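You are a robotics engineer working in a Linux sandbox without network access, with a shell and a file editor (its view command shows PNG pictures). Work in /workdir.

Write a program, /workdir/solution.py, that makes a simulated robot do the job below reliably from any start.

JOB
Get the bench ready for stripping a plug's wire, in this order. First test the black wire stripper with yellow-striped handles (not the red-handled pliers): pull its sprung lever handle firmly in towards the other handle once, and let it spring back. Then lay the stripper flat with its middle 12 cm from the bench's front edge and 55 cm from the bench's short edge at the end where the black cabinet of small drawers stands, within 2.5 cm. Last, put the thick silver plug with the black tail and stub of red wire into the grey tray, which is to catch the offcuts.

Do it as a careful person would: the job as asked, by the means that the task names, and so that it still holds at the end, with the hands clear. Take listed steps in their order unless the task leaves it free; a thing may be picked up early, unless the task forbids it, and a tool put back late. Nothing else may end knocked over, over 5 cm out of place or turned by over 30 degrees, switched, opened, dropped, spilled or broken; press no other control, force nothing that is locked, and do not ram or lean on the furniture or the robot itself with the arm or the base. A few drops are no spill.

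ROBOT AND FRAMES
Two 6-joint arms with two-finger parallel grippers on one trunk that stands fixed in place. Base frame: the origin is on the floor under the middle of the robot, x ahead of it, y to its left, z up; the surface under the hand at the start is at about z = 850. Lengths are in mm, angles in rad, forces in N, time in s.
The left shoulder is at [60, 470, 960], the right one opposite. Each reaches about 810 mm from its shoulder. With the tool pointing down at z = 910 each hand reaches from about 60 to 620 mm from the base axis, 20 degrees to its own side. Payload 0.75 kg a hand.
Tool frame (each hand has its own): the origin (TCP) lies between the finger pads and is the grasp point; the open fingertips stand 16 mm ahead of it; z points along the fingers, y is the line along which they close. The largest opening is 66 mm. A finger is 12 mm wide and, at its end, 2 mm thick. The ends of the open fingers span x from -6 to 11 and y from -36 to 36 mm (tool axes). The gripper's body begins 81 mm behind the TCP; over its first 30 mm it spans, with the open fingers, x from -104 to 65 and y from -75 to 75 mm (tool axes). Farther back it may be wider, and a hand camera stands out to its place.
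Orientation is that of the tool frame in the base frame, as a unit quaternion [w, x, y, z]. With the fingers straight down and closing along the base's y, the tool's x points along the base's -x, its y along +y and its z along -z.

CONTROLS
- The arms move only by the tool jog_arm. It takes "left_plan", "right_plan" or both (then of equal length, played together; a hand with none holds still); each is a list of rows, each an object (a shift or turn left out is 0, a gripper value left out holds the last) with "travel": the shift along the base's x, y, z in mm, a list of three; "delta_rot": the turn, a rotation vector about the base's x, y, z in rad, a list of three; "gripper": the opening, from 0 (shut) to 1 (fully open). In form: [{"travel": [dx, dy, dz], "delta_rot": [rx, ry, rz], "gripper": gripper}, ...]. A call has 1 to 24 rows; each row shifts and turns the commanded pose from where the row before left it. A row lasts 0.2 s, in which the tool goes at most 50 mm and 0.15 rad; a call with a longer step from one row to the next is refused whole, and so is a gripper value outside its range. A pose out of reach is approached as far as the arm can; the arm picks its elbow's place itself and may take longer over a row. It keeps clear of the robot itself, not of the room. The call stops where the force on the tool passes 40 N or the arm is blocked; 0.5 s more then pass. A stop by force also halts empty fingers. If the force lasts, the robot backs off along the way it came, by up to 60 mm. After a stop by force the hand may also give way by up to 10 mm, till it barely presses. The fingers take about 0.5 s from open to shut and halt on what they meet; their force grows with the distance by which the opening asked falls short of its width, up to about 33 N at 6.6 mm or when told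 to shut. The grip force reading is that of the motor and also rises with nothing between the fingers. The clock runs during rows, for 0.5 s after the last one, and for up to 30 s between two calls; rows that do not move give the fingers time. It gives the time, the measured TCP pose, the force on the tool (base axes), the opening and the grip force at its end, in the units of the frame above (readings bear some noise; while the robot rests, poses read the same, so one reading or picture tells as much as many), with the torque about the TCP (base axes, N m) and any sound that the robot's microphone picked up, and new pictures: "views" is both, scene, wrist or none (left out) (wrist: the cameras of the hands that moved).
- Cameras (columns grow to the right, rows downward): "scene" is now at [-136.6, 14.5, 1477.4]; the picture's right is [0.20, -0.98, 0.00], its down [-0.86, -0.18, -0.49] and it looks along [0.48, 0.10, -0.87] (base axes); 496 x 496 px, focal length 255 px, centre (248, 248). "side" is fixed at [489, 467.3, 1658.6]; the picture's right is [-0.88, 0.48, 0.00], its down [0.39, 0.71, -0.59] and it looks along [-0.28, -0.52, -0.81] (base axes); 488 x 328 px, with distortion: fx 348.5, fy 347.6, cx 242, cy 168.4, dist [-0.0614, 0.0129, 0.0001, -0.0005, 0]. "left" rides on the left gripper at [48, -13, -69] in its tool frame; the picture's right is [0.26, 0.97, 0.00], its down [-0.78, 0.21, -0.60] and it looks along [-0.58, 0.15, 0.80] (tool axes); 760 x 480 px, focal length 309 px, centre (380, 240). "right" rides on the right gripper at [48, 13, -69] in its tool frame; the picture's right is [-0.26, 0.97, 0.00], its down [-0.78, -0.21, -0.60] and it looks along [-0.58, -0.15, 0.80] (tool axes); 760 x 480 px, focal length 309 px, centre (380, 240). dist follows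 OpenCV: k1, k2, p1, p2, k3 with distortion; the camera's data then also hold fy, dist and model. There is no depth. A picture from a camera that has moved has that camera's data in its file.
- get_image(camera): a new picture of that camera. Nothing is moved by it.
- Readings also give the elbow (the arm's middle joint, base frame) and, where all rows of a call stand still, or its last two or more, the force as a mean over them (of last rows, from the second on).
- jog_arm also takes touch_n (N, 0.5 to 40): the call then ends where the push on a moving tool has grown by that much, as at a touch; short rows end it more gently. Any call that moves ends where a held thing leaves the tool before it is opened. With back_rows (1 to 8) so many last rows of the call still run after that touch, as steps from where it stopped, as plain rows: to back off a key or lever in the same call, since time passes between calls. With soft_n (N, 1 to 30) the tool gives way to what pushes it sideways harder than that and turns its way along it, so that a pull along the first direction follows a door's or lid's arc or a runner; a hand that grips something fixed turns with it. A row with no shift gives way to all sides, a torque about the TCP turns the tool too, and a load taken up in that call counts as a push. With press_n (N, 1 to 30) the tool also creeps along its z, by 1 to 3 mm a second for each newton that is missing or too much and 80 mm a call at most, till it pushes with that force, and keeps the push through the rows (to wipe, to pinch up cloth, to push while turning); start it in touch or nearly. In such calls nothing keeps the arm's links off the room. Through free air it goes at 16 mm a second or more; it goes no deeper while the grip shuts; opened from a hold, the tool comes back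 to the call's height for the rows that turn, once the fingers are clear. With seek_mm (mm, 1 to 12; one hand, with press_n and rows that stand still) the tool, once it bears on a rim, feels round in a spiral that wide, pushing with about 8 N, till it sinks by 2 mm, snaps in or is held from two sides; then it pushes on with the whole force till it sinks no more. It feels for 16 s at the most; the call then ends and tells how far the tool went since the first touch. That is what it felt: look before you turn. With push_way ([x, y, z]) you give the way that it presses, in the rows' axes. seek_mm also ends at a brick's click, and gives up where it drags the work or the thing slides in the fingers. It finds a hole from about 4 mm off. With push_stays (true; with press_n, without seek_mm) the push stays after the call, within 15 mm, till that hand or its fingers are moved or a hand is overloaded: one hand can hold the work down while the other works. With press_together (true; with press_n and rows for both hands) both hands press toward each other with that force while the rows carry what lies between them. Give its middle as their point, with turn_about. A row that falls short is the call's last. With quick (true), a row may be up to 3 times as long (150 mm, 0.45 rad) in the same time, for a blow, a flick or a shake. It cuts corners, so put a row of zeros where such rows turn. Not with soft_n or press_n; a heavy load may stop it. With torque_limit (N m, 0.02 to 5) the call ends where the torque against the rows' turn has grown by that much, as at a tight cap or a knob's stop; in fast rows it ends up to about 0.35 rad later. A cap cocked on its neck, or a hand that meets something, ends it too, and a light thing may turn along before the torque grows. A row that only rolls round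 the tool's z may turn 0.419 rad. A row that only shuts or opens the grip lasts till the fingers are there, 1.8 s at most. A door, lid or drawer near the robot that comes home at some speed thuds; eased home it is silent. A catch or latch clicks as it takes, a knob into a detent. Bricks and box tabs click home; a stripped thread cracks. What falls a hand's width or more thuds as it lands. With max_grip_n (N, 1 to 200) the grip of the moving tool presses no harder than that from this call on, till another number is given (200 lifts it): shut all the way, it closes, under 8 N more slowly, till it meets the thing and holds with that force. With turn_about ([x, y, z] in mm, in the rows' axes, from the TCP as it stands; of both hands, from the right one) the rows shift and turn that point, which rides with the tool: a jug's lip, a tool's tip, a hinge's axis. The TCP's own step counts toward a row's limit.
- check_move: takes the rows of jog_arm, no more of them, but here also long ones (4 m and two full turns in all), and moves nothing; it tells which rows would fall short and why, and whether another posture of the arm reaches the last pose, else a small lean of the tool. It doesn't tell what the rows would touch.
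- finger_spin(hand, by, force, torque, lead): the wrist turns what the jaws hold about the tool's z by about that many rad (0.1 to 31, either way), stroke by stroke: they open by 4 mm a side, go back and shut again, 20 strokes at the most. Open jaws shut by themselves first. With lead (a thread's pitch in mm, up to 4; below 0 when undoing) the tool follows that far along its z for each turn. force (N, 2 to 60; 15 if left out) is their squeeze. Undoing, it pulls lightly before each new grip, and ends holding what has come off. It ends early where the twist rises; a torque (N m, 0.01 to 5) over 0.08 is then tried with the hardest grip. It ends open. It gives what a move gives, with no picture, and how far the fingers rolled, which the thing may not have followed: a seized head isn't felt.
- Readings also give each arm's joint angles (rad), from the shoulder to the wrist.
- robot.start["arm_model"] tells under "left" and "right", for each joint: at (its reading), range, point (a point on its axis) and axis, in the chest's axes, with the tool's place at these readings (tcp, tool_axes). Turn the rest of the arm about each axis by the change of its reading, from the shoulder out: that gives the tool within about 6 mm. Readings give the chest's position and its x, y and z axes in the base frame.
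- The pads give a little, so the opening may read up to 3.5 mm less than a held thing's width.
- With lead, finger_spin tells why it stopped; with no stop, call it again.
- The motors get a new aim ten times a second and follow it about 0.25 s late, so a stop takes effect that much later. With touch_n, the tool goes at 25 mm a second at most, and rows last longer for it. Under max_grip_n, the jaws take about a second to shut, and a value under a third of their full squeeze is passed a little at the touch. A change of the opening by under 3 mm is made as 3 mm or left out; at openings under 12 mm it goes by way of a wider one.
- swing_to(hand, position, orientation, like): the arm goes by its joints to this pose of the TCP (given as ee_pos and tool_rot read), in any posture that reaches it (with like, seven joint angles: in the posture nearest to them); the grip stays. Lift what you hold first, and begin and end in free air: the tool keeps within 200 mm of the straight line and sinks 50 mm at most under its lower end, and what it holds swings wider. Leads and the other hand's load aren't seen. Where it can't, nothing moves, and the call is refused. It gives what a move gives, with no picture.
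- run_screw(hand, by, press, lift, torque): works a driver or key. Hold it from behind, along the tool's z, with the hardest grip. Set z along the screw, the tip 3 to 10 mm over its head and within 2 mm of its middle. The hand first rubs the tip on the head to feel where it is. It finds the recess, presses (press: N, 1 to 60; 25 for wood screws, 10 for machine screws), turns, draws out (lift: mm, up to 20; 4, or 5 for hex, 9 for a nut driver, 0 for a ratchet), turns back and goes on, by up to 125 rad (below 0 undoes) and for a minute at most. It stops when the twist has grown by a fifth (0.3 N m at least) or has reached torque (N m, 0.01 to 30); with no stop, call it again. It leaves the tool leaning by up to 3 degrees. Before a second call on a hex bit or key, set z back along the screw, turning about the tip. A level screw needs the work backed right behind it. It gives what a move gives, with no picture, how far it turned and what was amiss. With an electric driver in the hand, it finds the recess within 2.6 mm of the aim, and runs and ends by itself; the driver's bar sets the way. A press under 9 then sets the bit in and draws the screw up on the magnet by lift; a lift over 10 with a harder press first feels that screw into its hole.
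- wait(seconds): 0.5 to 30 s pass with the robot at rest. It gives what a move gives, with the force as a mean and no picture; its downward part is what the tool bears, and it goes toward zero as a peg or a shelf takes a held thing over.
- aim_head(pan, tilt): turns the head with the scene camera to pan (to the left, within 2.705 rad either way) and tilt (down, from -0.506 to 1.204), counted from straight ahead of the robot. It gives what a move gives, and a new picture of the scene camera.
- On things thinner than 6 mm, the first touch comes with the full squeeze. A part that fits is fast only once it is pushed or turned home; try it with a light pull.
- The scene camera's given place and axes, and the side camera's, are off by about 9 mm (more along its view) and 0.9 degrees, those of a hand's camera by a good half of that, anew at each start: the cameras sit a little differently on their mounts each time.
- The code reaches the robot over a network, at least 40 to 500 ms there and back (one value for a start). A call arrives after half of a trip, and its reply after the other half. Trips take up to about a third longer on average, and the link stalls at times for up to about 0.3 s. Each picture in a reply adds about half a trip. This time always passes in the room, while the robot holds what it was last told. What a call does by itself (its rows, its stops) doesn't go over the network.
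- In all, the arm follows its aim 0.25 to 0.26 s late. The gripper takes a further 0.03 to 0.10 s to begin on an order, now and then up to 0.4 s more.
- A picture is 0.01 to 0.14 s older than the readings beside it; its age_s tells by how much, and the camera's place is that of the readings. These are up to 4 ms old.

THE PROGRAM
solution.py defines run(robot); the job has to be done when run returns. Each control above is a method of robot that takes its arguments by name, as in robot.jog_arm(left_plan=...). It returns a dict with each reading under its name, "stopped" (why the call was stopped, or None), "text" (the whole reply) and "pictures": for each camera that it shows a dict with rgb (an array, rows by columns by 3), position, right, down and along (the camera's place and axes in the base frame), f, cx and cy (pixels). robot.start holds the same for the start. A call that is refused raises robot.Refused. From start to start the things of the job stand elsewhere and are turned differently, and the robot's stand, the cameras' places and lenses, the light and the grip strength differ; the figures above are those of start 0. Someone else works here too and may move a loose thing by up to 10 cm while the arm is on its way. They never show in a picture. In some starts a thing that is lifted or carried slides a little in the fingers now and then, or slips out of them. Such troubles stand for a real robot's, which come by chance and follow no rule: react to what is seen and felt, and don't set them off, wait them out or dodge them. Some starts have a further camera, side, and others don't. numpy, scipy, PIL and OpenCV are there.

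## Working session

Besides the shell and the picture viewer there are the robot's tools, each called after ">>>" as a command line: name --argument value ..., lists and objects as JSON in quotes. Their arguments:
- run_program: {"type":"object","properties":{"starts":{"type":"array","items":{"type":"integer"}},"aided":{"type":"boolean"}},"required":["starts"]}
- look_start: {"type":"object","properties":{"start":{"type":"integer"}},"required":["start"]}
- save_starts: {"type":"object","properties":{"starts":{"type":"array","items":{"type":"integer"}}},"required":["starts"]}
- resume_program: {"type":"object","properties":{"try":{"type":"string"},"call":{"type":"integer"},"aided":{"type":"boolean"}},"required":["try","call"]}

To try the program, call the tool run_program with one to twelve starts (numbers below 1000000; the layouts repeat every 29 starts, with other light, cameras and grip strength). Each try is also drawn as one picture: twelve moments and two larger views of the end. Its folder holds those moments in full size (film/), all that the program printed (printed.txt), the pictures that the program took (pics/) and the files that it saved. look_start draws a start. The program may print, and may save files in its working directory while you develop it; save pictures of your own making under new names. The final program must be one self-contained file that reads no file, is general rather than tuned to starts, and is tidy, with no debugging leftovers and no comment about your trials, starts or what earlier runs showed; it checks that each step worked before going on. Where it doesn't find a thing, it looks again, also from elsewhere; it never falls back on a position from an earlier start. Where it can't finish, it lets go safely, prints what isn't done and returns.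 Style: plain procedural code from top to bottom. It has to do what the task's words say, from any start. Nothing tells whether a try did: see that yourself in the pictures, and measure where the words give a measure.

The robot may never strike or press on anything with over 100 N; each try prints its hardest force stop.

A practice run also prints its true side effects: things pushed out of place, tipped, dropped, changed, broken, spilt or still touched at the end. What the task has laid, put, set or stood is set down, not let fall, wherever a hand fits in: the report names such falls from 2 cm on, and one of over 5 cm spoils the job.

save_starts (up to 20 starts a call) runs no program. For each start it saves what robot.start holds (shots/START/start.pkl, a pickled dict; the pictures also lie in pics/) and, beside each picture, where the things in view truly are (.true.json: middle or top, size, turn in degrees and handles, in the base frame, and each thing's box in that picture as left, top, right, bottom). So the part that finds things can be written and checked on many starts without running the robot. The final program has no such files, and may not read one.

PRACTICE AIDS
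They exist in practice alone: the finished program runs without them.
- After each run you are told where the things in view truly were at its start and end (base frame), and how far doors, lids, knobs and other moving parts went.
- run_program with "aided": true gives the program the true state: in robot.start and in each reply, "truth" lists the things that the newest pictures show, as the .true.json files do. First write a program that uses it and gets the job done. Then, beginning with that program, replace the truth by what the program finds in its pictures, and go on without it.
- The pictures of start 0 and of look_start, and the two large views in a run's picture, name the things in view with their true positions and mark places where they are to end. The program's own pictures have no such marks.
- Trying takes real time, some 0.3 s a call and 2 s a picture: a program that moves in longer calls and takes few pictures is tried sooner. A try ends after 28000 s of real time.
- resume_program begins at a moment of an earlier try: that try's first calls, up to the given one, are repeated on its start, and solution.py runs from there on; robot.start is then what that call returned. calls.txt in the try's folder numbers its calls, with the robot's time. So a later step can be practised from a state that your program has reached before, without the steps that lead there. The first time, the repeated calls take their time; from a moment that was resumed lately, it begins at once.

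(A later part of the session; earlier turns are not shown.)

```bash
cd /workdir && for r in 012_start122 011_start110 010_start103; do echo == $r; awk '/Done: laying/{f=1} /Done: putting/{f=0} f' runs/$r/trace.txt | grep -v "^  look\|scene\|guess" | cut -c1-120 | tail -32; done
```

```text
== 012_start122
r t101 [333.2 -38.1 950.7] [125.  -4.  -4.] err [-1.3 -4.  -0. ] w530 F17 Fz-2 o66.0 g0  
  see [340. -31.] -56 {'score': 0.69, 'black': 0.89, 'red': 0.52, 'silver': 0.67}
r t104 [332.6 -24.5 907.1] [124.  -2.  -2.] err [-0.2  0.1  1.1] w534 F18 Fz-0 o66.0 g0  
  see [342. -33.] -56 {'score': 0.7, 'black': 0.9, 'red': 0.47, 'silver': 0.72}
r t106 [333.5 -23.2 906.8] [124.  -2.  -2.] err  w535 F14 Fz1 o37.1 g0  
r t107 [331.9 -21.2 893.4] [124.  -1.  -2.] err [-0.3 -1.   0.8] w536 F17 Fz-0 o37.1 g0  
r t108 [331.1 -18.4 883.7] [124.  -1.  -1.] err [-0.3 -0.  -0.7] w538 F20 Fz-1 o37.1 g0  
r t109 [331.4 -16.2 876.1] [124.  -0.  -1.] err [0.4 1.2 1.4] w539 F11 Fz2 o37.1 g0  
r t110 [331.4 -14.9 870.4] [124.  -0.  -1.] err [0.4 2.5 2.8] w539 F8 Fz7 o37.1 g0  
r t110 [330.5 -16.6 867. ] [124.   0.  -1.] err [-0.5  0.8 -0.6] w538 F6 Fz5 o37.1 g0  
r t112 [329.6 -17.2 866.3] [124.   0.  -1.] err  w537 F12 Fz9 o18.0 g33  
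r t113 [327.2 -20.6 879.8] [124.   2.  -0.] err [ -2.4  -3.4 -22.5] w543 F9 Fz-8 o18.0 g33  
r t114 [329.3 -16.9 899.4] [124.   1.  -1.] err [-0.3  0.3 -2.9] w546 F9 Fz-9 o18.0 g33  
r t115 [347.8 -66.3 910.7] [114.   0.  -1.] err [2.1 2.8 6.9] w517 F21 Fz-1 o18.0 g33  
r t116 [ 362.4 -120.4  905.7] [104.   0.  -1.] err [0.3 0.9 1.9] w483 F19 Fz-1 o18.0 g33  
r t117 [ 377.2 -173.2  906.7] [94. -0. -1.] err [-1.3  0.2  2.9] w456 F18 Fz-1 o18.0 g34  
r t118 [ 395.9 -225.6  904.4] [84. -0. -1.] err [1.  0.  0.6] w438 F17 Fz-2 o18.0 g33  
  see [ 401. -200.] 84 {'score': 0.28, 'grey': 0.28}
r t121 [ 402.8 -184.   914.3] [83. -1. -2.] err [ 0.7 -4.3 10.5] w465 F16 Fz-3 o18.0 g33  
r t122 [ 403.9 -180.2  898. ] [84. -1. -2.] err [1.5 1.2 4.2] w464 F4 Fz4 o18.0 g33  
r t122 [ 403.  -179.2  889. ] [84. -0. -1.] err [0.7 1.6 0. ] w465 F7 Fz6 o18.0 g33  
r t123 [ 401.5 -178.7  879.9] [84. -0. -1.] err [-0.6  1.  -0.1] w462 F6 Fz5 o18.0 g33  
r t124 [ 401.1 -179.1  871.6] [84. -0. -1.] err [-1.   0.6  0.7] w459 F7 Fz6 o18.0 g33  
r t125 [ 401.6 -179.6  868.6] [84. -0. -1.] err [-0.5  0.1 -0.2] w458 F9 Fz8 o18.0 g33  
r t126 [ 402.2 -180.1  868.4] [84.  0. -1.] err  w458 F9 Fz8 o32.0 g0  
r t128 [ 398.5 -183.8  898.6] [84.  2.  0.] err [ -3.7  -3.7 -20.2] w469 F9 Fz-9 o32.0 g0  
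r t128 [ 402.6 -180.2  918.4] [84.  0. -1.] err [ 0.4 -0.1 -0.4] w474 F8 Fz-8 o32.0 g0  
r t130 [ 398.7 -218.6 1029.4] [84.  0. -1.] err [3.7 6.7 3.4] w499 F8 Fz-8 o66.0 g0  
  see [ 389. -196.] 84 {'score': 0.85, 'grey': 0.85}
r t132 [ 389.3 -215.1  978.6] [84. -1. -0.] err [ 2.1 -1.7 12.6] w468 F12 Fz4 o66.0 g0  
  see [ 390. -200.] 84 {'score': 0.81, 'grey': 0.81}
ends [[34.0, -1.0], [-30.0, -5.0]] 0.87 0.83
== 011_start110
  see [ 510. -130.] 4 {'score': 0.56, 'black': 0.49, 'red': 0.37, 'silver': 0.81}
r t127 [ 479.2 -135.7  906.2] [ 3.  3. -7.] err [-2.7 -1.3  0.3] w531 F20 Fz-1 o66.0 g0  
  see [ 514. -132.] 4 {'score': 0.52, 'black': 0.47, 'red': 0.26, 'silver': 0.82}
r t130 [ 480.9 -135.1  906. ] [ 4.  3. -7.] err  w532 F21 Fz-3 o37.0 g0  
r t131 [ 487.6 -134.1  892.8] [ 4.  3. -7.] err [-2.3 -0.1 -0.9] w535 F22 Fz-1 o37.0 g0  
r t132 [ 499.  -131.7  883.3] [ 4.  2. -7.] err [ 1.8  1.4 -0.5] w543 F9 Fz2 o37.0 g0  
r t133 [ 501.6 -131.7  879.2] [ 4.  3. -7.] err [2.2 1.1 4.9] w542 F8 Fz6 o37.0 g0  
r t134 [ 499.  -135.   868.2] [ 4.  2. -7.] err [-0.4 -2.2 -2. ] w539 F10 Fz2 o37.0 g0  
r t136 [ 498.9 -134.8  867.9] [ 4.  2. -7.] err  w539 F6 Fz5 o18.0 g33  
r t137 [ 494.9 -138.   881.3] [ 4.  0. -5.] err [ -4.   -3.2 -22.6] w546 F10 Fz-8 o18.0 g33  
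r t138 [ 499.1 -132.9  897.9] [ 4.  1. -6.] err [ 0.2  1.9 -6. ] w549 F10 Fz-10 o18.0 g34  
r t139 [ 501.  -134.   907.5] [ 4.  1. -8.] err [2.1 0.8 3.6] w549 F16 Fz-3 o18.0 g33  
r t140 [ 484.6 -178.9  912.5] [32.  3. -7.] err [1.8 1.4 7. ] w512 F23 Fz-0 o18.0 g32  
r t142 [ 463.6 -227.   908.6] [60.  2. -8.] err [-1.  -0.3  3.1] w474 F20 Fz-2 o18.0 g33  
r t143 [ 447.2 -272.3  908.2] [88.  1. -8.] err [0.8 0.7 2.7] w448 F18 Fz-2 o18.0 g33  
  see [ 454. -242.] 84 {'score': 0.33, 'grey': 0.33}
r t145 [ 451.1 -260.1  915.9] [84. -1. -8.] err [-2.9 -3.2 10.4] w454 F16 Fz-1 o18.0 g33  
r t146 [ 456.1 -256.   898.8] [84. -1. -8.] err [3.3 2.2 3.3] w454 F6 Fz4 o18.0 g32  
r t147 [ 454.4 -256.8  892. ] [84. -1. -7.] err [1.1 0.8 2.2] w452 F7 Fz7 o18.0 g33  
r t148 [ 453.2 -256.8  882.8] [84. -0. -7.] err [-0.7  0.2 -0.2] w450 F6 Fz6 o18.0 g33  
r t149 [ 453.4 -256.2  873.5] [84.  1. -7.] err [-0.6  0.7 -0.3] w450 F8 Fz6 o18.0 g33  
r t150 [ 455.1 -256.1  871.7] [84. -0. -7.] err [1.1 0.8 1.2] w449 F9 Fz9 o18.0 g33  
r t150 [ 455.2 -256.2  870.7] [84. -0. -7.] err [1.2 0.7 0.2] w448 F12 Fz11 o18.0 g34  
r t151 [ 455.2 -256.3  870.6] [84. -0. -7.] err [ 0.  -0.1 -1.6] w448 F11 Fz10 o18.0 g33  
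r t153 [ 455.3 -256.6  870.6] [84. -0. -7.] err  w448 F7 Fz7 o32.0 g0  
r t154 [ 449.  -259.6  899.1] [84.  2. -6.] err [ -6.3  -3.  -21.4] w458 F8 Fz-8 o32.0 g0  
r t155 [ 456.2 -256.7  921.3] [84. -0. -7.] err [ 0.9 -0.1  0.8] w464 F9 Fz-9 o32.0 g0  
r t156 [ 453.2 -270.  1025.5] [88.  0. -1.] err [ 6.7  1.  -0.5] w514 F8 Fz-8 o66.0 g0  
  see [ 438. -240.] 88 {'score': 0.9, 'grey': 0.9}
r t158 [ 437.4 -258.   973.5] [88. -1.  0.] err [-0.5 -0.5  7.5] w481 F19 Fz3 o66.0 g0  
  see [ 440. -244.] 88 {'score': 0.83, 'grey': 0.83}
ends [[-23.0, 3.0], [41.0, -5.0]] 0.94 0.54
== 010_start103
r t128 [ 264.  -226.3 1027.7] [-8. -1. -1.] err [-3.6 -5.6  1.7] w416 F13 Fz-6 o65.9 g0  
  see [ 278. -222.] -180 {'score': 0.65, 'black': 0.82, 'red': 0.47, 'silver': 0.67}
r t131 [ 280.6 -219.4  957.4] [ 0.  0. -0.] err [0.1 2.1 6.4] w386 F7 Fz6 o65.9 g0  
  see [ 284. -226.] 176 {'score': 0.66, 'black': 0.82, 'red': 0.51, 'silver': 0.66}
r t135 [ 295.1 -225.6  907. ] [-3.  0. -0.] err [-0.4  0.7  1. ] w368 F6 Fz6 o65.9 g0  
  see [ 288. -228.] 176 {'score': 0.56, 'black': 0.73, 'red': 0.41, 'silver': 0.55}
r t139 [ 295.5 -226.9  905. ] [-4.  0. -0.] err  w367 F6 Fz5 o37.1 g0  
r t140 [ 300.9 -226.4  893.9] [-4.  0. -0.] err [-0.5  1.4  1.4] w367 F7 Fz6 o37.1 g0  
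r t142 [ 305.2 -228.5  884.2] [-4.  0. -0.] err [ 0.3 -0.1 -0.7] w365 F5 Fz5 o37.1 g0  
r t143 [ 307.5 -228.7  875.5] [-4.  0.  0.] err [0.  0.1 0.3] w364 F7 Fz6 o37.1 g0  
r t144 [ 308.  -228.2  867.8] [-4. -0.  0.] err [0.5 0.6 0.3] w364 F7 Fz6 o37.1 g0  
r t146 [ 308.4 -227.4  867.3] [-4.  0.  0.] err  w363 F5 Fz4 o18.2 g33  
r t148 [ 304.4 -232.4  888.3] [-4. -2.  2.] err [ -4.  -5. -15.] w372 F10 Fz-10 o18.2 g32  
r t149 [ 309.3 -228.3  903.2] [-4.  0.  0.] err [ 0.9 -0.9 -0.1] w376 F10 Fz-10 o18.2 g33  
r t151 [ 337.1 -241.   914.6] [26.  2. -1.] err [0.6 1.6 9.8] w387 F13 Fz-2 o18.2 g34  
r t153 [ 362.  -256.2  906. ] [54.  1. -0.] err [-1.7  0.8  1.2] w398 F14 Fz-2 o18.2 g33  
r t154 [ 391.3 -270.1  904. ] [84.  0. -0.] err [ 0.3  1.2 -0.8] w413 F16 Fz-2 o18.2 g33  
  see [ 398. -246.] 84 {'score': 0.34, 'grey': 0.34}
r t158 [ 400.3 -228.7  903.6] [84.  0.  0.] err [ 1.1 -3.1 -1.2] w442 F17 Fz-2 o18.2 g33  
r t159 [ 402.4 -226.2  898.5] [84.  0. -0.] err [2.6 1.2 3.9] w443 F4 Fz4 o18.2 g33  
r t160 [ 400.7 -225.9  891.2] [84. -0. -0.] err [1.1 0.8 1.7] w438 F7 Fz6 o18.2 g33  
r t161 [ 399.4 -226.3  881.9] [84. -0. -0.] err [ 0.2 -0.6 -0.3] w434 F8 Fz6 o18.2 g33  
r t163 [ 398.5 -225.2  872.4] [84. -0.  0.] err [-0.7  0.4 -0.5] w433 F7 Fz5 o18.2 g34  
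r t164 [ 398.5 -224.5  869.5] [84. -0.  0.] err [-0.7  1.1 -0.3] w432 F6 Fz4 o18.2 g33  
r t166 [ 398.6 -224.7  869.1] [84. -0.  0.] err  w432 F7 Fz7 o32.0 g0  
r t167 [ 394.7 -227.6  902.5] [84.  2.  2.] err [ -3.9  -2.9 -17.3] w445 F9 Fz-8 o32.0 g0  
r t168 [ 397.7 -225.4  919.7] [84. -0.  0.] err [-0.9 -0.7 -0.1] w447 F7 Fz-6 o32.0 g0  
r t170 [ 397.  -266.4 1027.2] [84. -0. -0.] err [6.  4.9 1.2] w475 F8 Fz-8 o65.9 g0  
  see [ 385. -241.] 88 {'score': 0.88, 'grey': 0.88}
r t173 [ 385.2 -259.4  977.9] [88. -1. -1.] err [ 0.8 -1.4 11.9] w441 F11 Fz3 o65.9 g0  
  see [ 386. -246.] 84 {'score': 0.84, 'grey': 0.84}
ends [[44.0, 2.0], [-19.0, -7.0]] 0.76 0.82
```

>>> run_program --starts '[111,140,169,144,153,133,142,137]'

```text
start 111: the program ran to its end; ended at 196 s after 118 calls; force stops 0; side effects: none; picture: runs/013_start111/film.png
truly, at the start (base frame, mm): wire stripper lever middle [297.0, 260.0, 857.0], turned to -0.0 degrees (shut 0.0, open 11.0); wire stripper middle [318.0, 252.0, 856.0], turned -90.0 degrees; workbench front strip top [410.0, -300.0, 850.0], turned -90.0 degrees; xlr plug middle [532.0, 8.0, 858.0], turned 80.0 degrees; grey scrap tray top [450.0, -250.0, 851.0], turned -90.0 degrees; grey scrap tray middle [450.0, -250.0, 862.0], turned -90.0 degrees; usb plug middle [629.0, -179.0, 854.0], turned 52.0 degrees; sprung tester contact middle [590.0, 255.0, 868.0], slid to -0.0 (shut 0.0, open 3.0); pliers arm middle [677.0, -62.0, 854.0], turned to -0.0 degrees (shut 0.0, open 30.0); battery tester middle [610.0, 230.0, 861.0], turned -90.0 degrees; usb lead middle [694.0, -140.0, 853.0]; mini usb plug middle [655.0, -263.0, 854.0], turned -16.0 degrees; long-nose pliers middle [701.0, -46.0, 854.0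], turned -90.0 degrees; small clear bag middle [697.0, -196.0, 850.0], its own corners [[664.0, -149.0, 850.0], [667.0, -245.0, 850.0], [729.0, -244.0, 850.0], [726.0, -148.0, 850.0]], 100% lying open; sponge middle [600.0, 370.0, 866.0]; soldering iron middle [711.0, -65.0, 871.0], turned 137.0 degrees
truly, at the end (base frame, mm): wire stripper lever middle [366.0, 45.0, 857.0], turned to -0.0 degrees (shut 0.0, open 11.0); wire stripper middle [389.0, 47.0, 856.0], turned -65.0 degrees; workbench front strip top [410.0, -300.0, 850.0], turned -90.0 degrees; xlr plug middle [452.0, -236.0, 860.0], turned 77.0 degrees; grey scrap tray top [452.0, -249.0, 851.0], turned -90.0 degrees; grey scrap tray middle [452.0, -249.0, 862.0], turned -90.0 degrees; sponge middle [600.0, 370.0, 866.0]; new brass piezo disc middle [555.0, -630.0, 850.0], turned -90.0 degrees; small jack plug middle [658.0, -334.0, 855.0], turned -97.0 degrees; battery tester middle [610.0, 230.0, 861.0], turned -90.0 degrees; mini usb plug middle [655.0, -263.0, 854.0], turned -16.0 degrees
truly, parts that move: wire stripper lever turns from 0 (shut) to 11 (open) degrees: -0 at the start, -0 to 11 on the way, -0 at the end; sprung tester contact slides from 0 (shut) to 3 (open) mm: -0 at the start, -0 to -0 on the way, -0 at the end; pliers arm turns from 0 (shut) to 30 (open) degrees: -0 at the start, -0 to -0 on the way, -0 at the end; recorder record key slides from 0 (shut) to 1 (open) mm: -0 at the start, -0 to -0 on the way, -0 at the end; recorder power key slides from 0 (shut) to 1 (open) mm: -0 at the start, -0 to -0 on the way, -0 at the end; recorder file key slides from 0 (shut) to 1 (open) mm: -0 at the start, -0 to -0 on the way, -0 at the end; recorder gain minus key slides from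 0 (shut) to 1 (open) mm: -0 at the start, -0 to -0 on the way, -0 at the end; recorder mark key slides from 0 (shut) to 1 (open) mm: -0 at the start, -0 to -0 on the way, -0 at the end

start 140: the program ran to its end; ended at 175 s after 107 calls; force stops 0; side effects: none; picture: runs/013_start140/film.png
truly, at the start (base frame, mm): wire stripper lever middle [297.0, 260.0, 857.0], turned to -0.0 degrees (shut 0.0, open 11.0); wire stripper middle [318.0, 252.0, 856.0], turned -90.0 degrees; workbench front strip top [410.0, -300.0, 850.0], turned -90.0 degrees; xlr plug middle [532.0, 8.0, 858.0], turned 80.0 degrees; grey scrap tray top [450.0, -250.0, 851.0], turned -90.0 degrees; grey scrap tray middle [450.0, -250.0, 862.0], turned -90.0 degrees; sprung tester contact middle [590.0, 255.0, 868.0], slid to -0.0 (shut 0.0, open 3.0); battery tester middle [610.0, 230.0, 861.0], turned -90.0 degrees; sponge middle [600.0, 370.0, 866.0]; usb plug middle [629.0, -179.0, 854.0], turned 52.0 degrees; pliers arm middle [677.0, -62.0, 854.0], turned to -0.0 degrees (shut 0.0, open 30.0); usb lead middle [694.0, -140.0, 853.0]; mini usb plug middle [655.0, -263.0, 854.0], turned -16.0 degrees; long-nose pliers middle [701.0, -46.0, 854.0], turned -90.0 degrees; small clear bag middle [697.0, -196.0, 850.0], its own corners [[664.0, -149.0, 850.0], [667.0, -245.0, 850.0], [729.0, -244.0, 850.0], [726.0, -148.0, 850.0]], 100% lying open; small jack plug middle [658.0, -334.0, 855.0], turned -97.0 degrees
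truly, at the end (base frame, mm): wire stripper lever middle [366.0, 44.0, 857.0], turned to -0.0 degrees (shut 0.0, open 11.0); wire stripper middle [389.0, 46.0, 856.0], turned -64.0 degrees; workbench front strip top [410.0, -300.0, 850.0], turned -90.0 degrees; xlr plug middle [445.0, -240.0, 860.0], turned 83.0 degrees; grey scrap tray top [450.0, -250.0, 851.0], turned -90.0 degrees; grey scrap tray middle [450.0, -250.0, 862.0], turned -90.0 degrees; sponge middle [600.0, 370.0, 866.0]; new brass piezo disc middle [555.0, -630.0, 850.0], turned -90.0 degrees; small jack plug middle [658.0, -334.0, 855.0], turned -97.0 degrees; battery tester middle [610.0, 230.0, 861.0], turned -90.0 degrees; mini usb plug middle [655.0, -263.0, 854.0], turned -16.0 degrees
truly, parts that move: wire stripper lever turns from 0 (shut) to 11 (open) degrees: -0 at the start, -0 to 11 on the way, -0 at the end; sprung tester contact slides from 0 (shut) to 3 (open) mm: -0 at the start, -0 to -0 on the way, -0 at the end; pliers arm turns from 0 (shut) to 30 (open) degrees: -0 at the start, -0 to -0 on the way, -0 at the end; recorder record key slides from 0 (shut) to 1 (open) mm: -0 at the start, -0 to -0 on the way, -0 at the end; recorder power key slides from 0 (shut) to 1 (open) mm: -0 at the start, -0 to -0 on the way, -0 at the end; recorder file key slides from 0 (shut) to 1 (open) mm: -0 at the start, -0 to -0 on the way, -0 at the end; recorder gain minus key slides from 0 (shut) to 1 (open) mm: -0 at the start, -0 to -0 on the way, -0 at the end; recorder mark key slides from 0 (shut) to 1 (open) mm: -0 at the start, -0 to -0 on the way, -0 at the end

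start 169: the program ran to its end; ended at 187 s after 112 calls; force stops 0; side effects: none; picture: runs/013_start169/film.png
truly, at the start (base frame, mm): wire stripper lever middle [297.0, 260.0, 857.0], turned to -0.0 degrees (shut 0.0, open 11.0); wire stripper middle [318.0, 252.0, 856.0], turned -90.0 degrees; workbench front strip top [410.0, -300.0, 850.0], turned -90.0 degrees; xlr plug middle [532.0, 8.0, 858.0], turned 80.0 degrees; grey scrap tray top [450.0, -250.0, 851.0], turned -90.0 degrees; grey scrap tray middle [450.0, -250.0, 862.0], turned -90.0 degrees; usb plug middle [629.0, -179.0, 854.0], turned 52.0 degrees; sprung tester contact middle [590.0, 255.0, 868.0], slid to -0.0 (shut 0.0, open 3.0); pliers arm middle [677.0, -62.0, 854.0], turned to -0.0 degrees (shut 0.0, open 30.0); battery tester middle [610.0, 230.0, 861.0], turned -90.0 degrees; mini usb plug middle [655.0, -263.0, 854.0], turned -16.0 degrees; usb lead middle [694.0, -140.0, 853.0]; small clear bag middle [697.0, -196.0, 850.0], its own corners [[664.0, -149.0, 850.0], [667.0, -245.0, 850.0], [729.0, -244.0, 850.0], [726.0, -148.0, 850.0]], 100% lying open; long-nose pliers middle [701.0, -46.0, 854.0], turned -90.0 degrees; sponge middle [600.0, 370.0, 866.0]; small jack plug middle [658.0, -334.0, 855.0], turned -97.0 degrees
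truly, at the end (base frame, mm): wire stripper lever middle [365.0, 45.0, 857.0], turned to -0.0 degrees (shut 0.0, open 11.0); wire stripper middle [388.0, 47.0, 856.0], turned -65.0 degrees; workbench front strip top [410.0, -300.0, 850.0], turned -90.0 degrees; xlr plug middle [448.0, -238.0, 860.0], turned 82.0 degrees; grey scrap tray top [451.0, -248.0, 851.0], turned -90.0 degrees; grey scrap tray middle [451.0, -248.0, 862.0], turned -90.0 degrees; sponge middle [600.0, 370.0, 866.0]; new brass piezo disc middle [555.0, -630.0, 850.0], turned -90.0 degrees; small jack plug middle [658.0, -334.0, 855.0], turned -97.0 degrees; battery tester middle [610.0, 230.0, 861.0], turned -90.0 degrees; mini usb plug middle [655.0, -263.0, 854.0], turned -16.0 degrees
truly, parts that move: wire stripper lever turns from 0 (shut) to 11 (open) degrees: -0 at the start, -0 to 11 on the way, -0 at the end; sprung tester contact slides from 0 (shut) to 3 (open) mm: -0 at the start, -0 to -0 on the way, -0 at the end; pliers arm turns from 0 (shut) to 30 (open) degrees: -0 at the start, -0 to -0 on the way, -0 at the end; recorder record key slides from 0 (shut) to 1 (open) mm: -0 at the start, -0 to -0 on the way, -0 at the end; recorder stop key slides from 0 (shut) to 1 (open) mm: -0 at the start, -0 to -0 on the way, -0 at the end; recorder power key slides from 0 (shut) to 1 (open) mm: -0 at the start, -0 to -0 on the way, -0 at the end; recorder file key slides from 0 (shut) to 1 (open) mm: -0 at the start, -0 to -0 on the way, -0 at the end; recorder gain minus key slides from 0 (shut) to 1 (open) mm: -0 at the start, -0 to -0 on the way, -0 at the end

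start 144: the program ran to its end; ended at 192 s after 105 calls; force stops 0; side effects: none; picture: runs/013_start144/film.png
truly, at the start (base frame, mm): wire stripper lever middle [421.0, 212.0, 857.0], turned to -0.0 degrees (shut 0.0, open 11.0); wire stripper middle [442.0, 204.0, 856.0], turned -90.0 degrees; workbench front strip top [360.0, -350.0, 850.0], turned -90.0 degrees; xlr plug middle [404.0, -196.0, 858.0], turned 21.0 degrees; grey scrap tray top [400.0, -300.0, 851.0], turned -90.0 degrees; grey scrap tray middle [400.0, -300.0, 862.0], turned -90.0 degrees; sprung tester contact middle [540.0, 205.0, 868.0], slid to -0.0 (shut 0.0, open 3.0); usb plug middle [579.0, -229.0, 854.0], turned 52.0 degrees; battery tester middle [560.0, 180.0, 861.0], turned -90.0 degrees; mini usb plug middle [605.0, -313.0, 854.0], turned -16.0 degrees; pliers arm middle [627.0, -112.0, 854.0], turned to -0.0 degrees (shut 0.0, open 30.0); usb lead middle [644.0, -190.0, 853.0]; small clear bag middle [647.0, -246.0, 850.0], its own corners [[614.0, -199.0, 850.0], [617.0, -295.0, 850.0], [679.0, -294.0, 850.0], [676.0, -198.0, 850.0]], 100% lying open; sponge middle [550.0, 320.0, 866.0]; small jack plug middle [608.0, -384.0, 855.0], turned -97.0 degrees; long-nose pliers middle [651.0, -96.0, 854.0], turned -90.0 degrees
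truly, at the end (base frame, mm): wire stripper lever middle [310.0, -7.0, 857.0], turned to -0.0 degrees (shut 0.0, open 11.0); wire stripper middle [332.0, -5.0, 856.0], turned -65.0 degrees; workbench front strip top [360.0, -350.0, 850.0], turned -90.0 degrees; xlr plug middle [396.0, -298.0, 860.0], turned 83.0 degrees; grey scrap tray top [404.0, -301.0, 851.0], turned -90.0 degrees; grey scrap tray middle [404.0, -301.0, 862.0], turned -90.0 degrees; sponge middle [550.0, 320.0, 866.0]; small jack plug middle [608.0, -384.0, 855.0], turned -97.0 degrees; new brass piezo disc middle [505.0, -680.0, 850.0], turned -90.0 degrees; mini usb plug middle [605.0, -313.0, 854.0], turned -16.0 degrees; usb plug middle [579.0, -229.0, 854.0], turned 52.0 degrees; blue parts tray middle [665.0, 410.0, 861.0], turned -90.0 degrees; battery tester middle [560.0, 180.0, 861.0], turned -90.0 degrees; small clear bag middle [647.0, -246.0, 850.0], its own corners [[614.0, -199.0, 850.0], [617.0, -295.0, 850.0], [679.0, -294.0, 850.0], [676.0, -198.0, 850.0]], 100% lying open
truly, parts that move: wire stripper lever turns from 0 (shut) to 11 (open) degrees: -0 at the start, -0 to 11 on the way, -0 at the end; sprung tester contact slides from 0 (shut) to 3 (open) mm: -0 at the start, -0 to -0 on the way, -0 at the end; pliers arm turns from 0 (shut) to 30 (open) degrees: -0 at the start, -0 to -0 on the way, -0 at the end; recorder record key slides from 0 (shut) to 1 (open) mm: -0 at the start, -0 to -0 on the way, -0 at the end; recorder power key slides from 0 (shut) to 1 (open) mm: -0 at the start, -0 to -0 on the way, -0 at the end; recorder file key slides from 0 (shut) to 1 (open) mm: -0 at the start, -0 to -0 on the way, -0 at the end; recorder gain minus key slides from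 0 (shut) to 1 (open) mm: -0 at the start, -0 to -0 on the way, -0 at the end; recorder mark key slides from 0 (shut) to 1 (open) mm: -0 at the start, -0 to -0 on the way, -0 at the end

start 153: the program ran to its end; ended at 157 s after 108 calls; force stops 0; side effects: none; picture: runs/013_start153/film.png
truly, at the start (base frame, mm): wire stripper lever middle [397.0, 269.0, 857.0], turned to -0.0 degrees (shut 0.0, open 11.0); wire stripper middle [418.0, 261.0, 856.0], turned -90.0 degrees; workbench front strip top [410.0, -300.0, 850.0], turned -90.0 degrees; xlr plug middle [523.0, 8.0, 858.0], turned 137.0 degrees; grey scrap tray top [450.0, -250.0, 851.0], turned -90.0 degrees; grey scrap tray middle [450.0, -250.0, 862.0], turned -90.0 degrees; sprung tester contact middle [590.0, 255.0, 868.0], slid to -0.0 (shut 0.0, open 3.0); battery tester middle [610.0, 230.0, 861.0], turned -90.0 degrees; sponge middle [600.0, 370.0, 866.0]; usb plug middle [629.0, -179.0, 854.0], turned 52.0 degrees; pliers arm middle [677.0, -62.0, 854.0], turned to -0.0 degrees (shut 0.0, open 30.0); usb lead middle [694.0, -140.0, 853.0]; long-nose pliers middle [701.0, -46.0, 854.0], turned -90.0 degrees; mini usb plug middle [655.0, -263.0, 854.0], turned -16.0 degrees; small clear bag middle [697.0, -197.0, 850.0], its own corners [[664.0, -149.0, 850.0], [667.0, -245.0, 850.0], [729.0, -244.0, 850.0], [726.0, -148.0, 850.0]], 100% lying open; soldering iron middle [711.0, -65.0, 871.0], turned 137.0 degrees
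truly, at the end (base frame, mm): wire stripper lever middle [368.0, 45.0, 857.0], turned to -0.0 degrees (shut 0.0, open 11.0); wire stripper middle [390.0, 49.0, 856.0], turned -59.0 degrees; workbench front strip top [410.0, -300.0, 850.0], turned -90.0 degrees; xlr plug middle [449.0, -253.0, 860.0], turned -96.0 degrees; grey scrap tray top [452.0, -249.0, 851.0], turned -90.0 degrees; grey scrap tray middle [452.0, -249.0, 862.0], turned -90.0 degrees; sponge middle [600.0, 370.0, 866.0]; new brass piezo disc middle [555.0, -630.0, 850.0], turned -90.0 degrees; battery tester middle [610.0, 230.0, 861.0], turned -90.0 degrees; small jack plug middle [658.0, -334.0, 855.0], turned -97.0 degrees; mini usb plug middle [655.0, -263.0, 854.0], turned -16.0 degrees
truly, parts that move: wire stripper lever turns from 0 (shut) to 11 (open) degrees: -0 at the start, -0 to 11 on the way, -0 at the end; sprung tester contact slides from 0 (shut) to 3 (open) mm: -0 at the start, -0 to -0 on the way, -0 at the end; pliers arm turns from 0 (shut) to 30 (open) degrees: -0 at the start, -0 to -0 on the way, -0 at the end; recorder record key slides from 0 (shut) to 1 (open) mm: -0 at the start, -0 to -0 on the way, -0 at the end; recorder power key slides from 0 (shut) to 1 (open) mm: -0 at the start, -0 to -0 on the way, -0 at the end; recorder file key slides from 0 (shut) to 1 (open) mm: -0 at the start, -0 to -0 on the way, -0 at the end; recorder gain minus key slides from 0 (shut) to 1 (open) mm: -0 at the start, -0 to -0 on the way, -0 at the end; recorder mark key slides from 0 (shut) to 1 (open) mm: -0 at the start, -0 to -0 on the way, -0 at the end

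start 133: the program ran to its end; ended at 150 s after 106 calls; force stops 0; side effects: none; picture: runs/013_start133/film.png
truly, at the start (base frame, mm): wire stripper lever middle [426.0, 245.0, 857.0], turned to -0.0 degrees (shut 0.0, open 11.0); wire stripper middle [447.0, 237.0, 856.0], turned -90.0 degrees; workbench front strip top [410.0, -300.0, 850.0], turned -90.0 degrees; xlr plug middle [515.0, -110.0, 858.0], turned -164.0 degrees; grey scrap tray top [450.0, -250.0, 851.0], turned -90.0 degrees; grey scrap tray middle [450.0, -250.0, 862.0], turned -90.0 degrees; sprung tester contact middle [590.0, 255.0, 868.0], slid to -0.0 (shut 0.0, open 3.0); battery tester middle [610.0, 230.0, 861.0], turned -90.0 degrees; sponge middle [600.0, 370.0, 866.0]; usb plug middle [629.0, -179.0, 854.0], turned 52.0 degrees; pliers arm middle [677.0, -62.0, 854.0], turned to -0.0 degrees (shut 0.0, open 30.0); usb lead middle [694.0, -140.0, 853.0]; mini usb plug middle [655.0, -263.0, 854.0], turned -16.0 degrees; long-nose pliers middle [701.0, -46.0, 854.0], turned -90.0 degrees; small clear bag middle [697.0, -196.0, 850.0], its own corners [[664.0, -149.0, 850.0], [667.0, -245.0, 850.0], [729.0, -244.0, 850.0], [726.0, -148.0, 850.0]], 100% lying open; soldering iron middle [711.0, -65.0, 871.0], turned 137.0 degrees
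truly, at the end (base frame, mm): wire stripper lever middle [368.0, 41.0, 857.0], turned to -0.0 degrees (shut 0.0, open 11.0); wire stripper middle [390.0, 44.0, 856.0], turned -62.0 degrees; workbench front strip top [410.0, -300.0, 850.0], turned -90.0 degrees; xlr plug middle [456.0, -252.0, 860.0], turned -101.0 degrees; grey scrap tray top [450.0, -250.0, 851.0], turned -90.0 degrees; grey scrap tray middle [450.0, -250.0, 862.0], turned -90.0 degrees; sponge middle [600.0, 370.0, 866.0]; new brass piezo disc middle [555.0, -630.0, 850.0], turned -90.0 degrees; battery tester middle [610.0, 230.0, 861.0], turned -90.0 degrees; small jack plug middle [658.0, -334.0, 855.0], turned -97.0 degrees; mini usb plug middle [655.0, -263.0, 854.0], turned -16.0 degrees
truly, parts that move: wire stripper lever turns from 0 (shut) to 11 (open) degrees: -0 at the start, -0 to 11 on the way, -0 at the end; sprung tester contact slides from 0 (shut) to 3 (open) mm: -0 at the start, -0 to -0 on the way, -0 at the end; pliers arm turns from 0 (shut) to 30 (open) degrees: -0 at the start, -0 to -0 on the way, -0 at the end; recorder record key slides from 0 (shut) to 1 (open) mm: -0 at the start, -0 to -0 on the way, -0 at the end; recorder power key slides from 0 (shut) to 1 (open) mm: -0 at the start, -0 to -0 on the way, -0 at the end; recorder file key slides from 0 (shut) to 1 (open) mm: -0 at the start, -0 to -0 on the way, -0 at the end; recorder gain minus key slides from 0 (shut) to 1 (open) mm: -0 at the start, -0 to -0 on the way, -0 at the end; recorder gain plus key slides from 0 (shut) to 1 (open) mm: -0 at the start, -0 to -0 on the way, -0 at the end

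start 142: the program ran to its end; ended at 371 s after 227 calls; force stops 0; side effects: none; picture: runs/013_start142/film.png
truly, at the start (base frame, mm): wire stripper lever middle [318.0, 253.0, 857.0], turned to -0.0 degrees (shut 0.0, open 11.0); wire stripper middle [339.0, 245.0, 856.0], turned -90.0 degrees; workbench front strip top [410.0, -300.0, 850.0], turned -90.0 degrees; xlr plug middle [521.0, -83.0, 858.0], turned 134.0 degrees; grey scrap tray top [450.0, -250.0, 851.0], turned -90.0 degrees; grey scrap tray middle [450.0, -250.0, 862.0], turned -90.0 degrees; usb plug middle [629.0, -179.0, 854.0], turned 52.0 degrees; pliers arm middle [677.0, -62.0, 854.0], turned to -0.0 degrees (shut 0.0, open 30.0); sprung tester contact middle [590.0, 255.0, 868.0], slid to -0.0 (shut 0.0, open 3.0); mini usb plug middle [655.0, -263.0, 854.0], turned -16.0 degrees; usb lead middle [694.0, -140.0, 853.0]; long-nose pliers middle [701.0, -46.0, 854.0], turned -90.0 degrees; small clear bag middle [697.0, -196.0, 850.0], its own corners [[664.0, -149.0, 850.0], [667.0, -245.0, 850.0], [729.0, -244.0, 850.0], [726.0, -148.0, 850.0]], 100% lying open; battery tester middle [610.0, 230.0, 861.0], turned -90.0 degrees; small jack plug middle [658.0, -334.0, 855.0], turned -97.0 degrees; soldering iron middle [711.0, -65.0, 871.0], turned 137.0 degrees
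truly, at the end (base frame, mm): wire stripper lever middle [364.0, 38.0, 857.0], turned to -0.0 degrees (shut 0.0, open 11.0); wire stripper middle [386.0, 42.0, 856.0], turned -61.0 degrees; workbench front strip top [410.0, -300.0, 850.0], turned -90.0 degrees; xlr plug middle [446.0, -254.0, 860.0], turned -92.0 degrees; grey scrap tray top [450.0, -250.0, 851.0], turned -90.0 degrees; grey scrap tray middle [450.0, -250.0, 862.0], turned -90.0 degrees; sponge middle [600.0, 370.0, 866.0]; new brass piezo disc middle [555.0, -630.0, 850.0], turned -90.0 degrees; battery tester middle [610.0, 230.0, 861.0], turned -90.0 degrees; small jack plug middle [658.0, -334.0, 855.0], turned -97.0 degrees; mini usb plug middle [655.0, -263.0, 854.0], turned -16.0 degrees
truly, parts that move: wire stripper lever turns from 0 (shut) to 11 (open) degrees: -0 at the start, -0 to 11 on the way, -0 at the end; pliers arm turns from 0 (shut) to 30 (open) degrees: -0 at the start, -0 to -0 on the way, -0 at the end; sprung tester contact slides from 0 (shut) to 3 (open) mm: -0 at the start, -0 to -0 on the way, -0 at the end; recorder record key slides from 0 (shut) to 1 (open) mm: -0 at the start, -0 to -0 on the way, -0 at the end; recorder power key slides from 0 (shut) to 1 (open) mm: -0 at the start, -0 to -0 on the way, -0 at the end; recorder file key slides from 0 (shut) to 1 (open) mm: -0 at the start, -0 to -0 on the way, -0 at the end; recorder mark key slides from 0 (shut) to 1 (open) mm: -0 at the start, -0 to -0 on the way, -0 at the end; recorder gain minus key slides from 0 (shut) to 1 (open) mm: -0 at the start, -0 to -0 on the way, -0 at the end

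start 137: the program ran to its end; ended at 207 s after 144 calls; force stops 0; side effects: none; picture: runs/013_start137/film.png
truly, at the start (base frame, mm): wire stripper lever middle [376.0, 249.0, 857.0], turned to -0.0 degrees (shut 0.0, open 11.0); wire stripper middle [397.0, 241.0, 856.0], turned -90.0 degrees; workbench front strip top [360.0, -300.0, 850.0], turned -90.0 degrees; xlr plug middle [475.0, -50.0, 858.0], turned -63.0 degrees; grey scrap tray top [400.0, -250.0, 851.0], turned -90.0 degrees; grey scrap tray middle [400.0, -250.0, 862.0], turned -90.0 degrees; sprung tester contact middle [540.0, 255.0, 868.0], slid to -0.0 (shut 0.0, open 3.0); battery tester middle [560.0, 230.0, 861.0], turned -90.0 degrees; sponge middle [550.0, 370.0, 866.0]; usb plug middle [579.0, -179.0, 854.0], turned 52.0 degrees; pliers arm middle [627.0, -62.0, 854.0], turned to -0.0 degrees (shut 0.0, open 30.0); usb lead middle [644.0, -140.0, 853.0]; long-nose pliers middle [651.0, -46.0, 854.0], turned -90.0 degrees; mini usb plug middle [605.0, -263.0, 854.0], turned -16.0 degrees; small clear bag middle [647.0, -196.0, 850.0], its own corners [[614.0, -149.0, 850.0], [617.0, -245.0, 850.0], [679.0, -244.0, 850.0], [676.0, -148.0, 850.0]], 100% lying open
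truly, at the end (base frame, mm): wire stripper lever middle [318.0, 49.0, 857.0], turned to -0.0 degrees (shut 0.0, open 11.0); wire stripper middle [340.0, 53.0, 856.0], turned -60.0 degrees; workbench front strip top [360.0, -300.0, 850.0], turned -90.0 degrees; xlr plug middle [401.0, -257.0, 860.0], turned -100.0 degrees; grey scrap tray top [400.0, -250.0, 851.0], turned -90.0 degrees; grey scrap tray middle [400.0, -250.0, 862.0], turned -90.0 degrees; sponge middle [550.0, 370.0, 866.0]; new brass piezo disc middle [505.0, -630.0, 850.0], turned -90.0 degrees; sprung tester contact middle [540.0, 255.0, 868.0], slid to -0.0 (shut 0.0, open 3.0); small jack plug middle [608.0, -334.0, 855.0], turned -97.0 degrees; battery tester middle [560.0, 230.0, 861.0], turned -90.0 degrees; mini usb plug middle [605.0, -263.0, 854.0], turned -16.0 degrees; purple battery cell middle [665.0, 472.0, 859.0], turned 0.0 degrees; blue parts tray middle [665.0, 460.0, 861.0], turned -90.0 degrees; green battery cell middle [665.0, 502.0, 859.0], turned 0.0 degrees; usb plug middle [579.0, -179.0, 854.0], turned 52.0 degrees
truly, parts that move: wire stripper lever turns from 0 (shut) to 11 (open) degrees: -0 at the start, -0 to 11 on the way, -0 at the end; sprung tester contact slides from 0 (shut) to 3 (open) mm: -0 at the start, -0 to -0 on the way, -0 at the end; pliers arm turns from 0 (shut) to 30 (open) degrees: -0 at the start, -0 to -0 on the way, -0 at the end; recorder record key slides from 0 (shut) to 1 (open) mm: -0 at the start, -0 to -0 on the way, -0 at the end; recorder power key slides from 0 (shut) to 1 (open) mm: -0 at the start, -0 to -0 on the way, -0 at the end; recorder file key slides from 0 (shut) to 1 (open) mm: -0 at the start, -0 to -0 on the way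, -0 at the end; recorder gain minus key slides from 0 (shut) to 1 (open) mm: -0 at the start, -0 to -0 on the way, -0 at the end; recorder mark key slides from 0 (shut) to 1 (open) mm: -0 at the start, -0 to -0 on the way, -0 at the end
```

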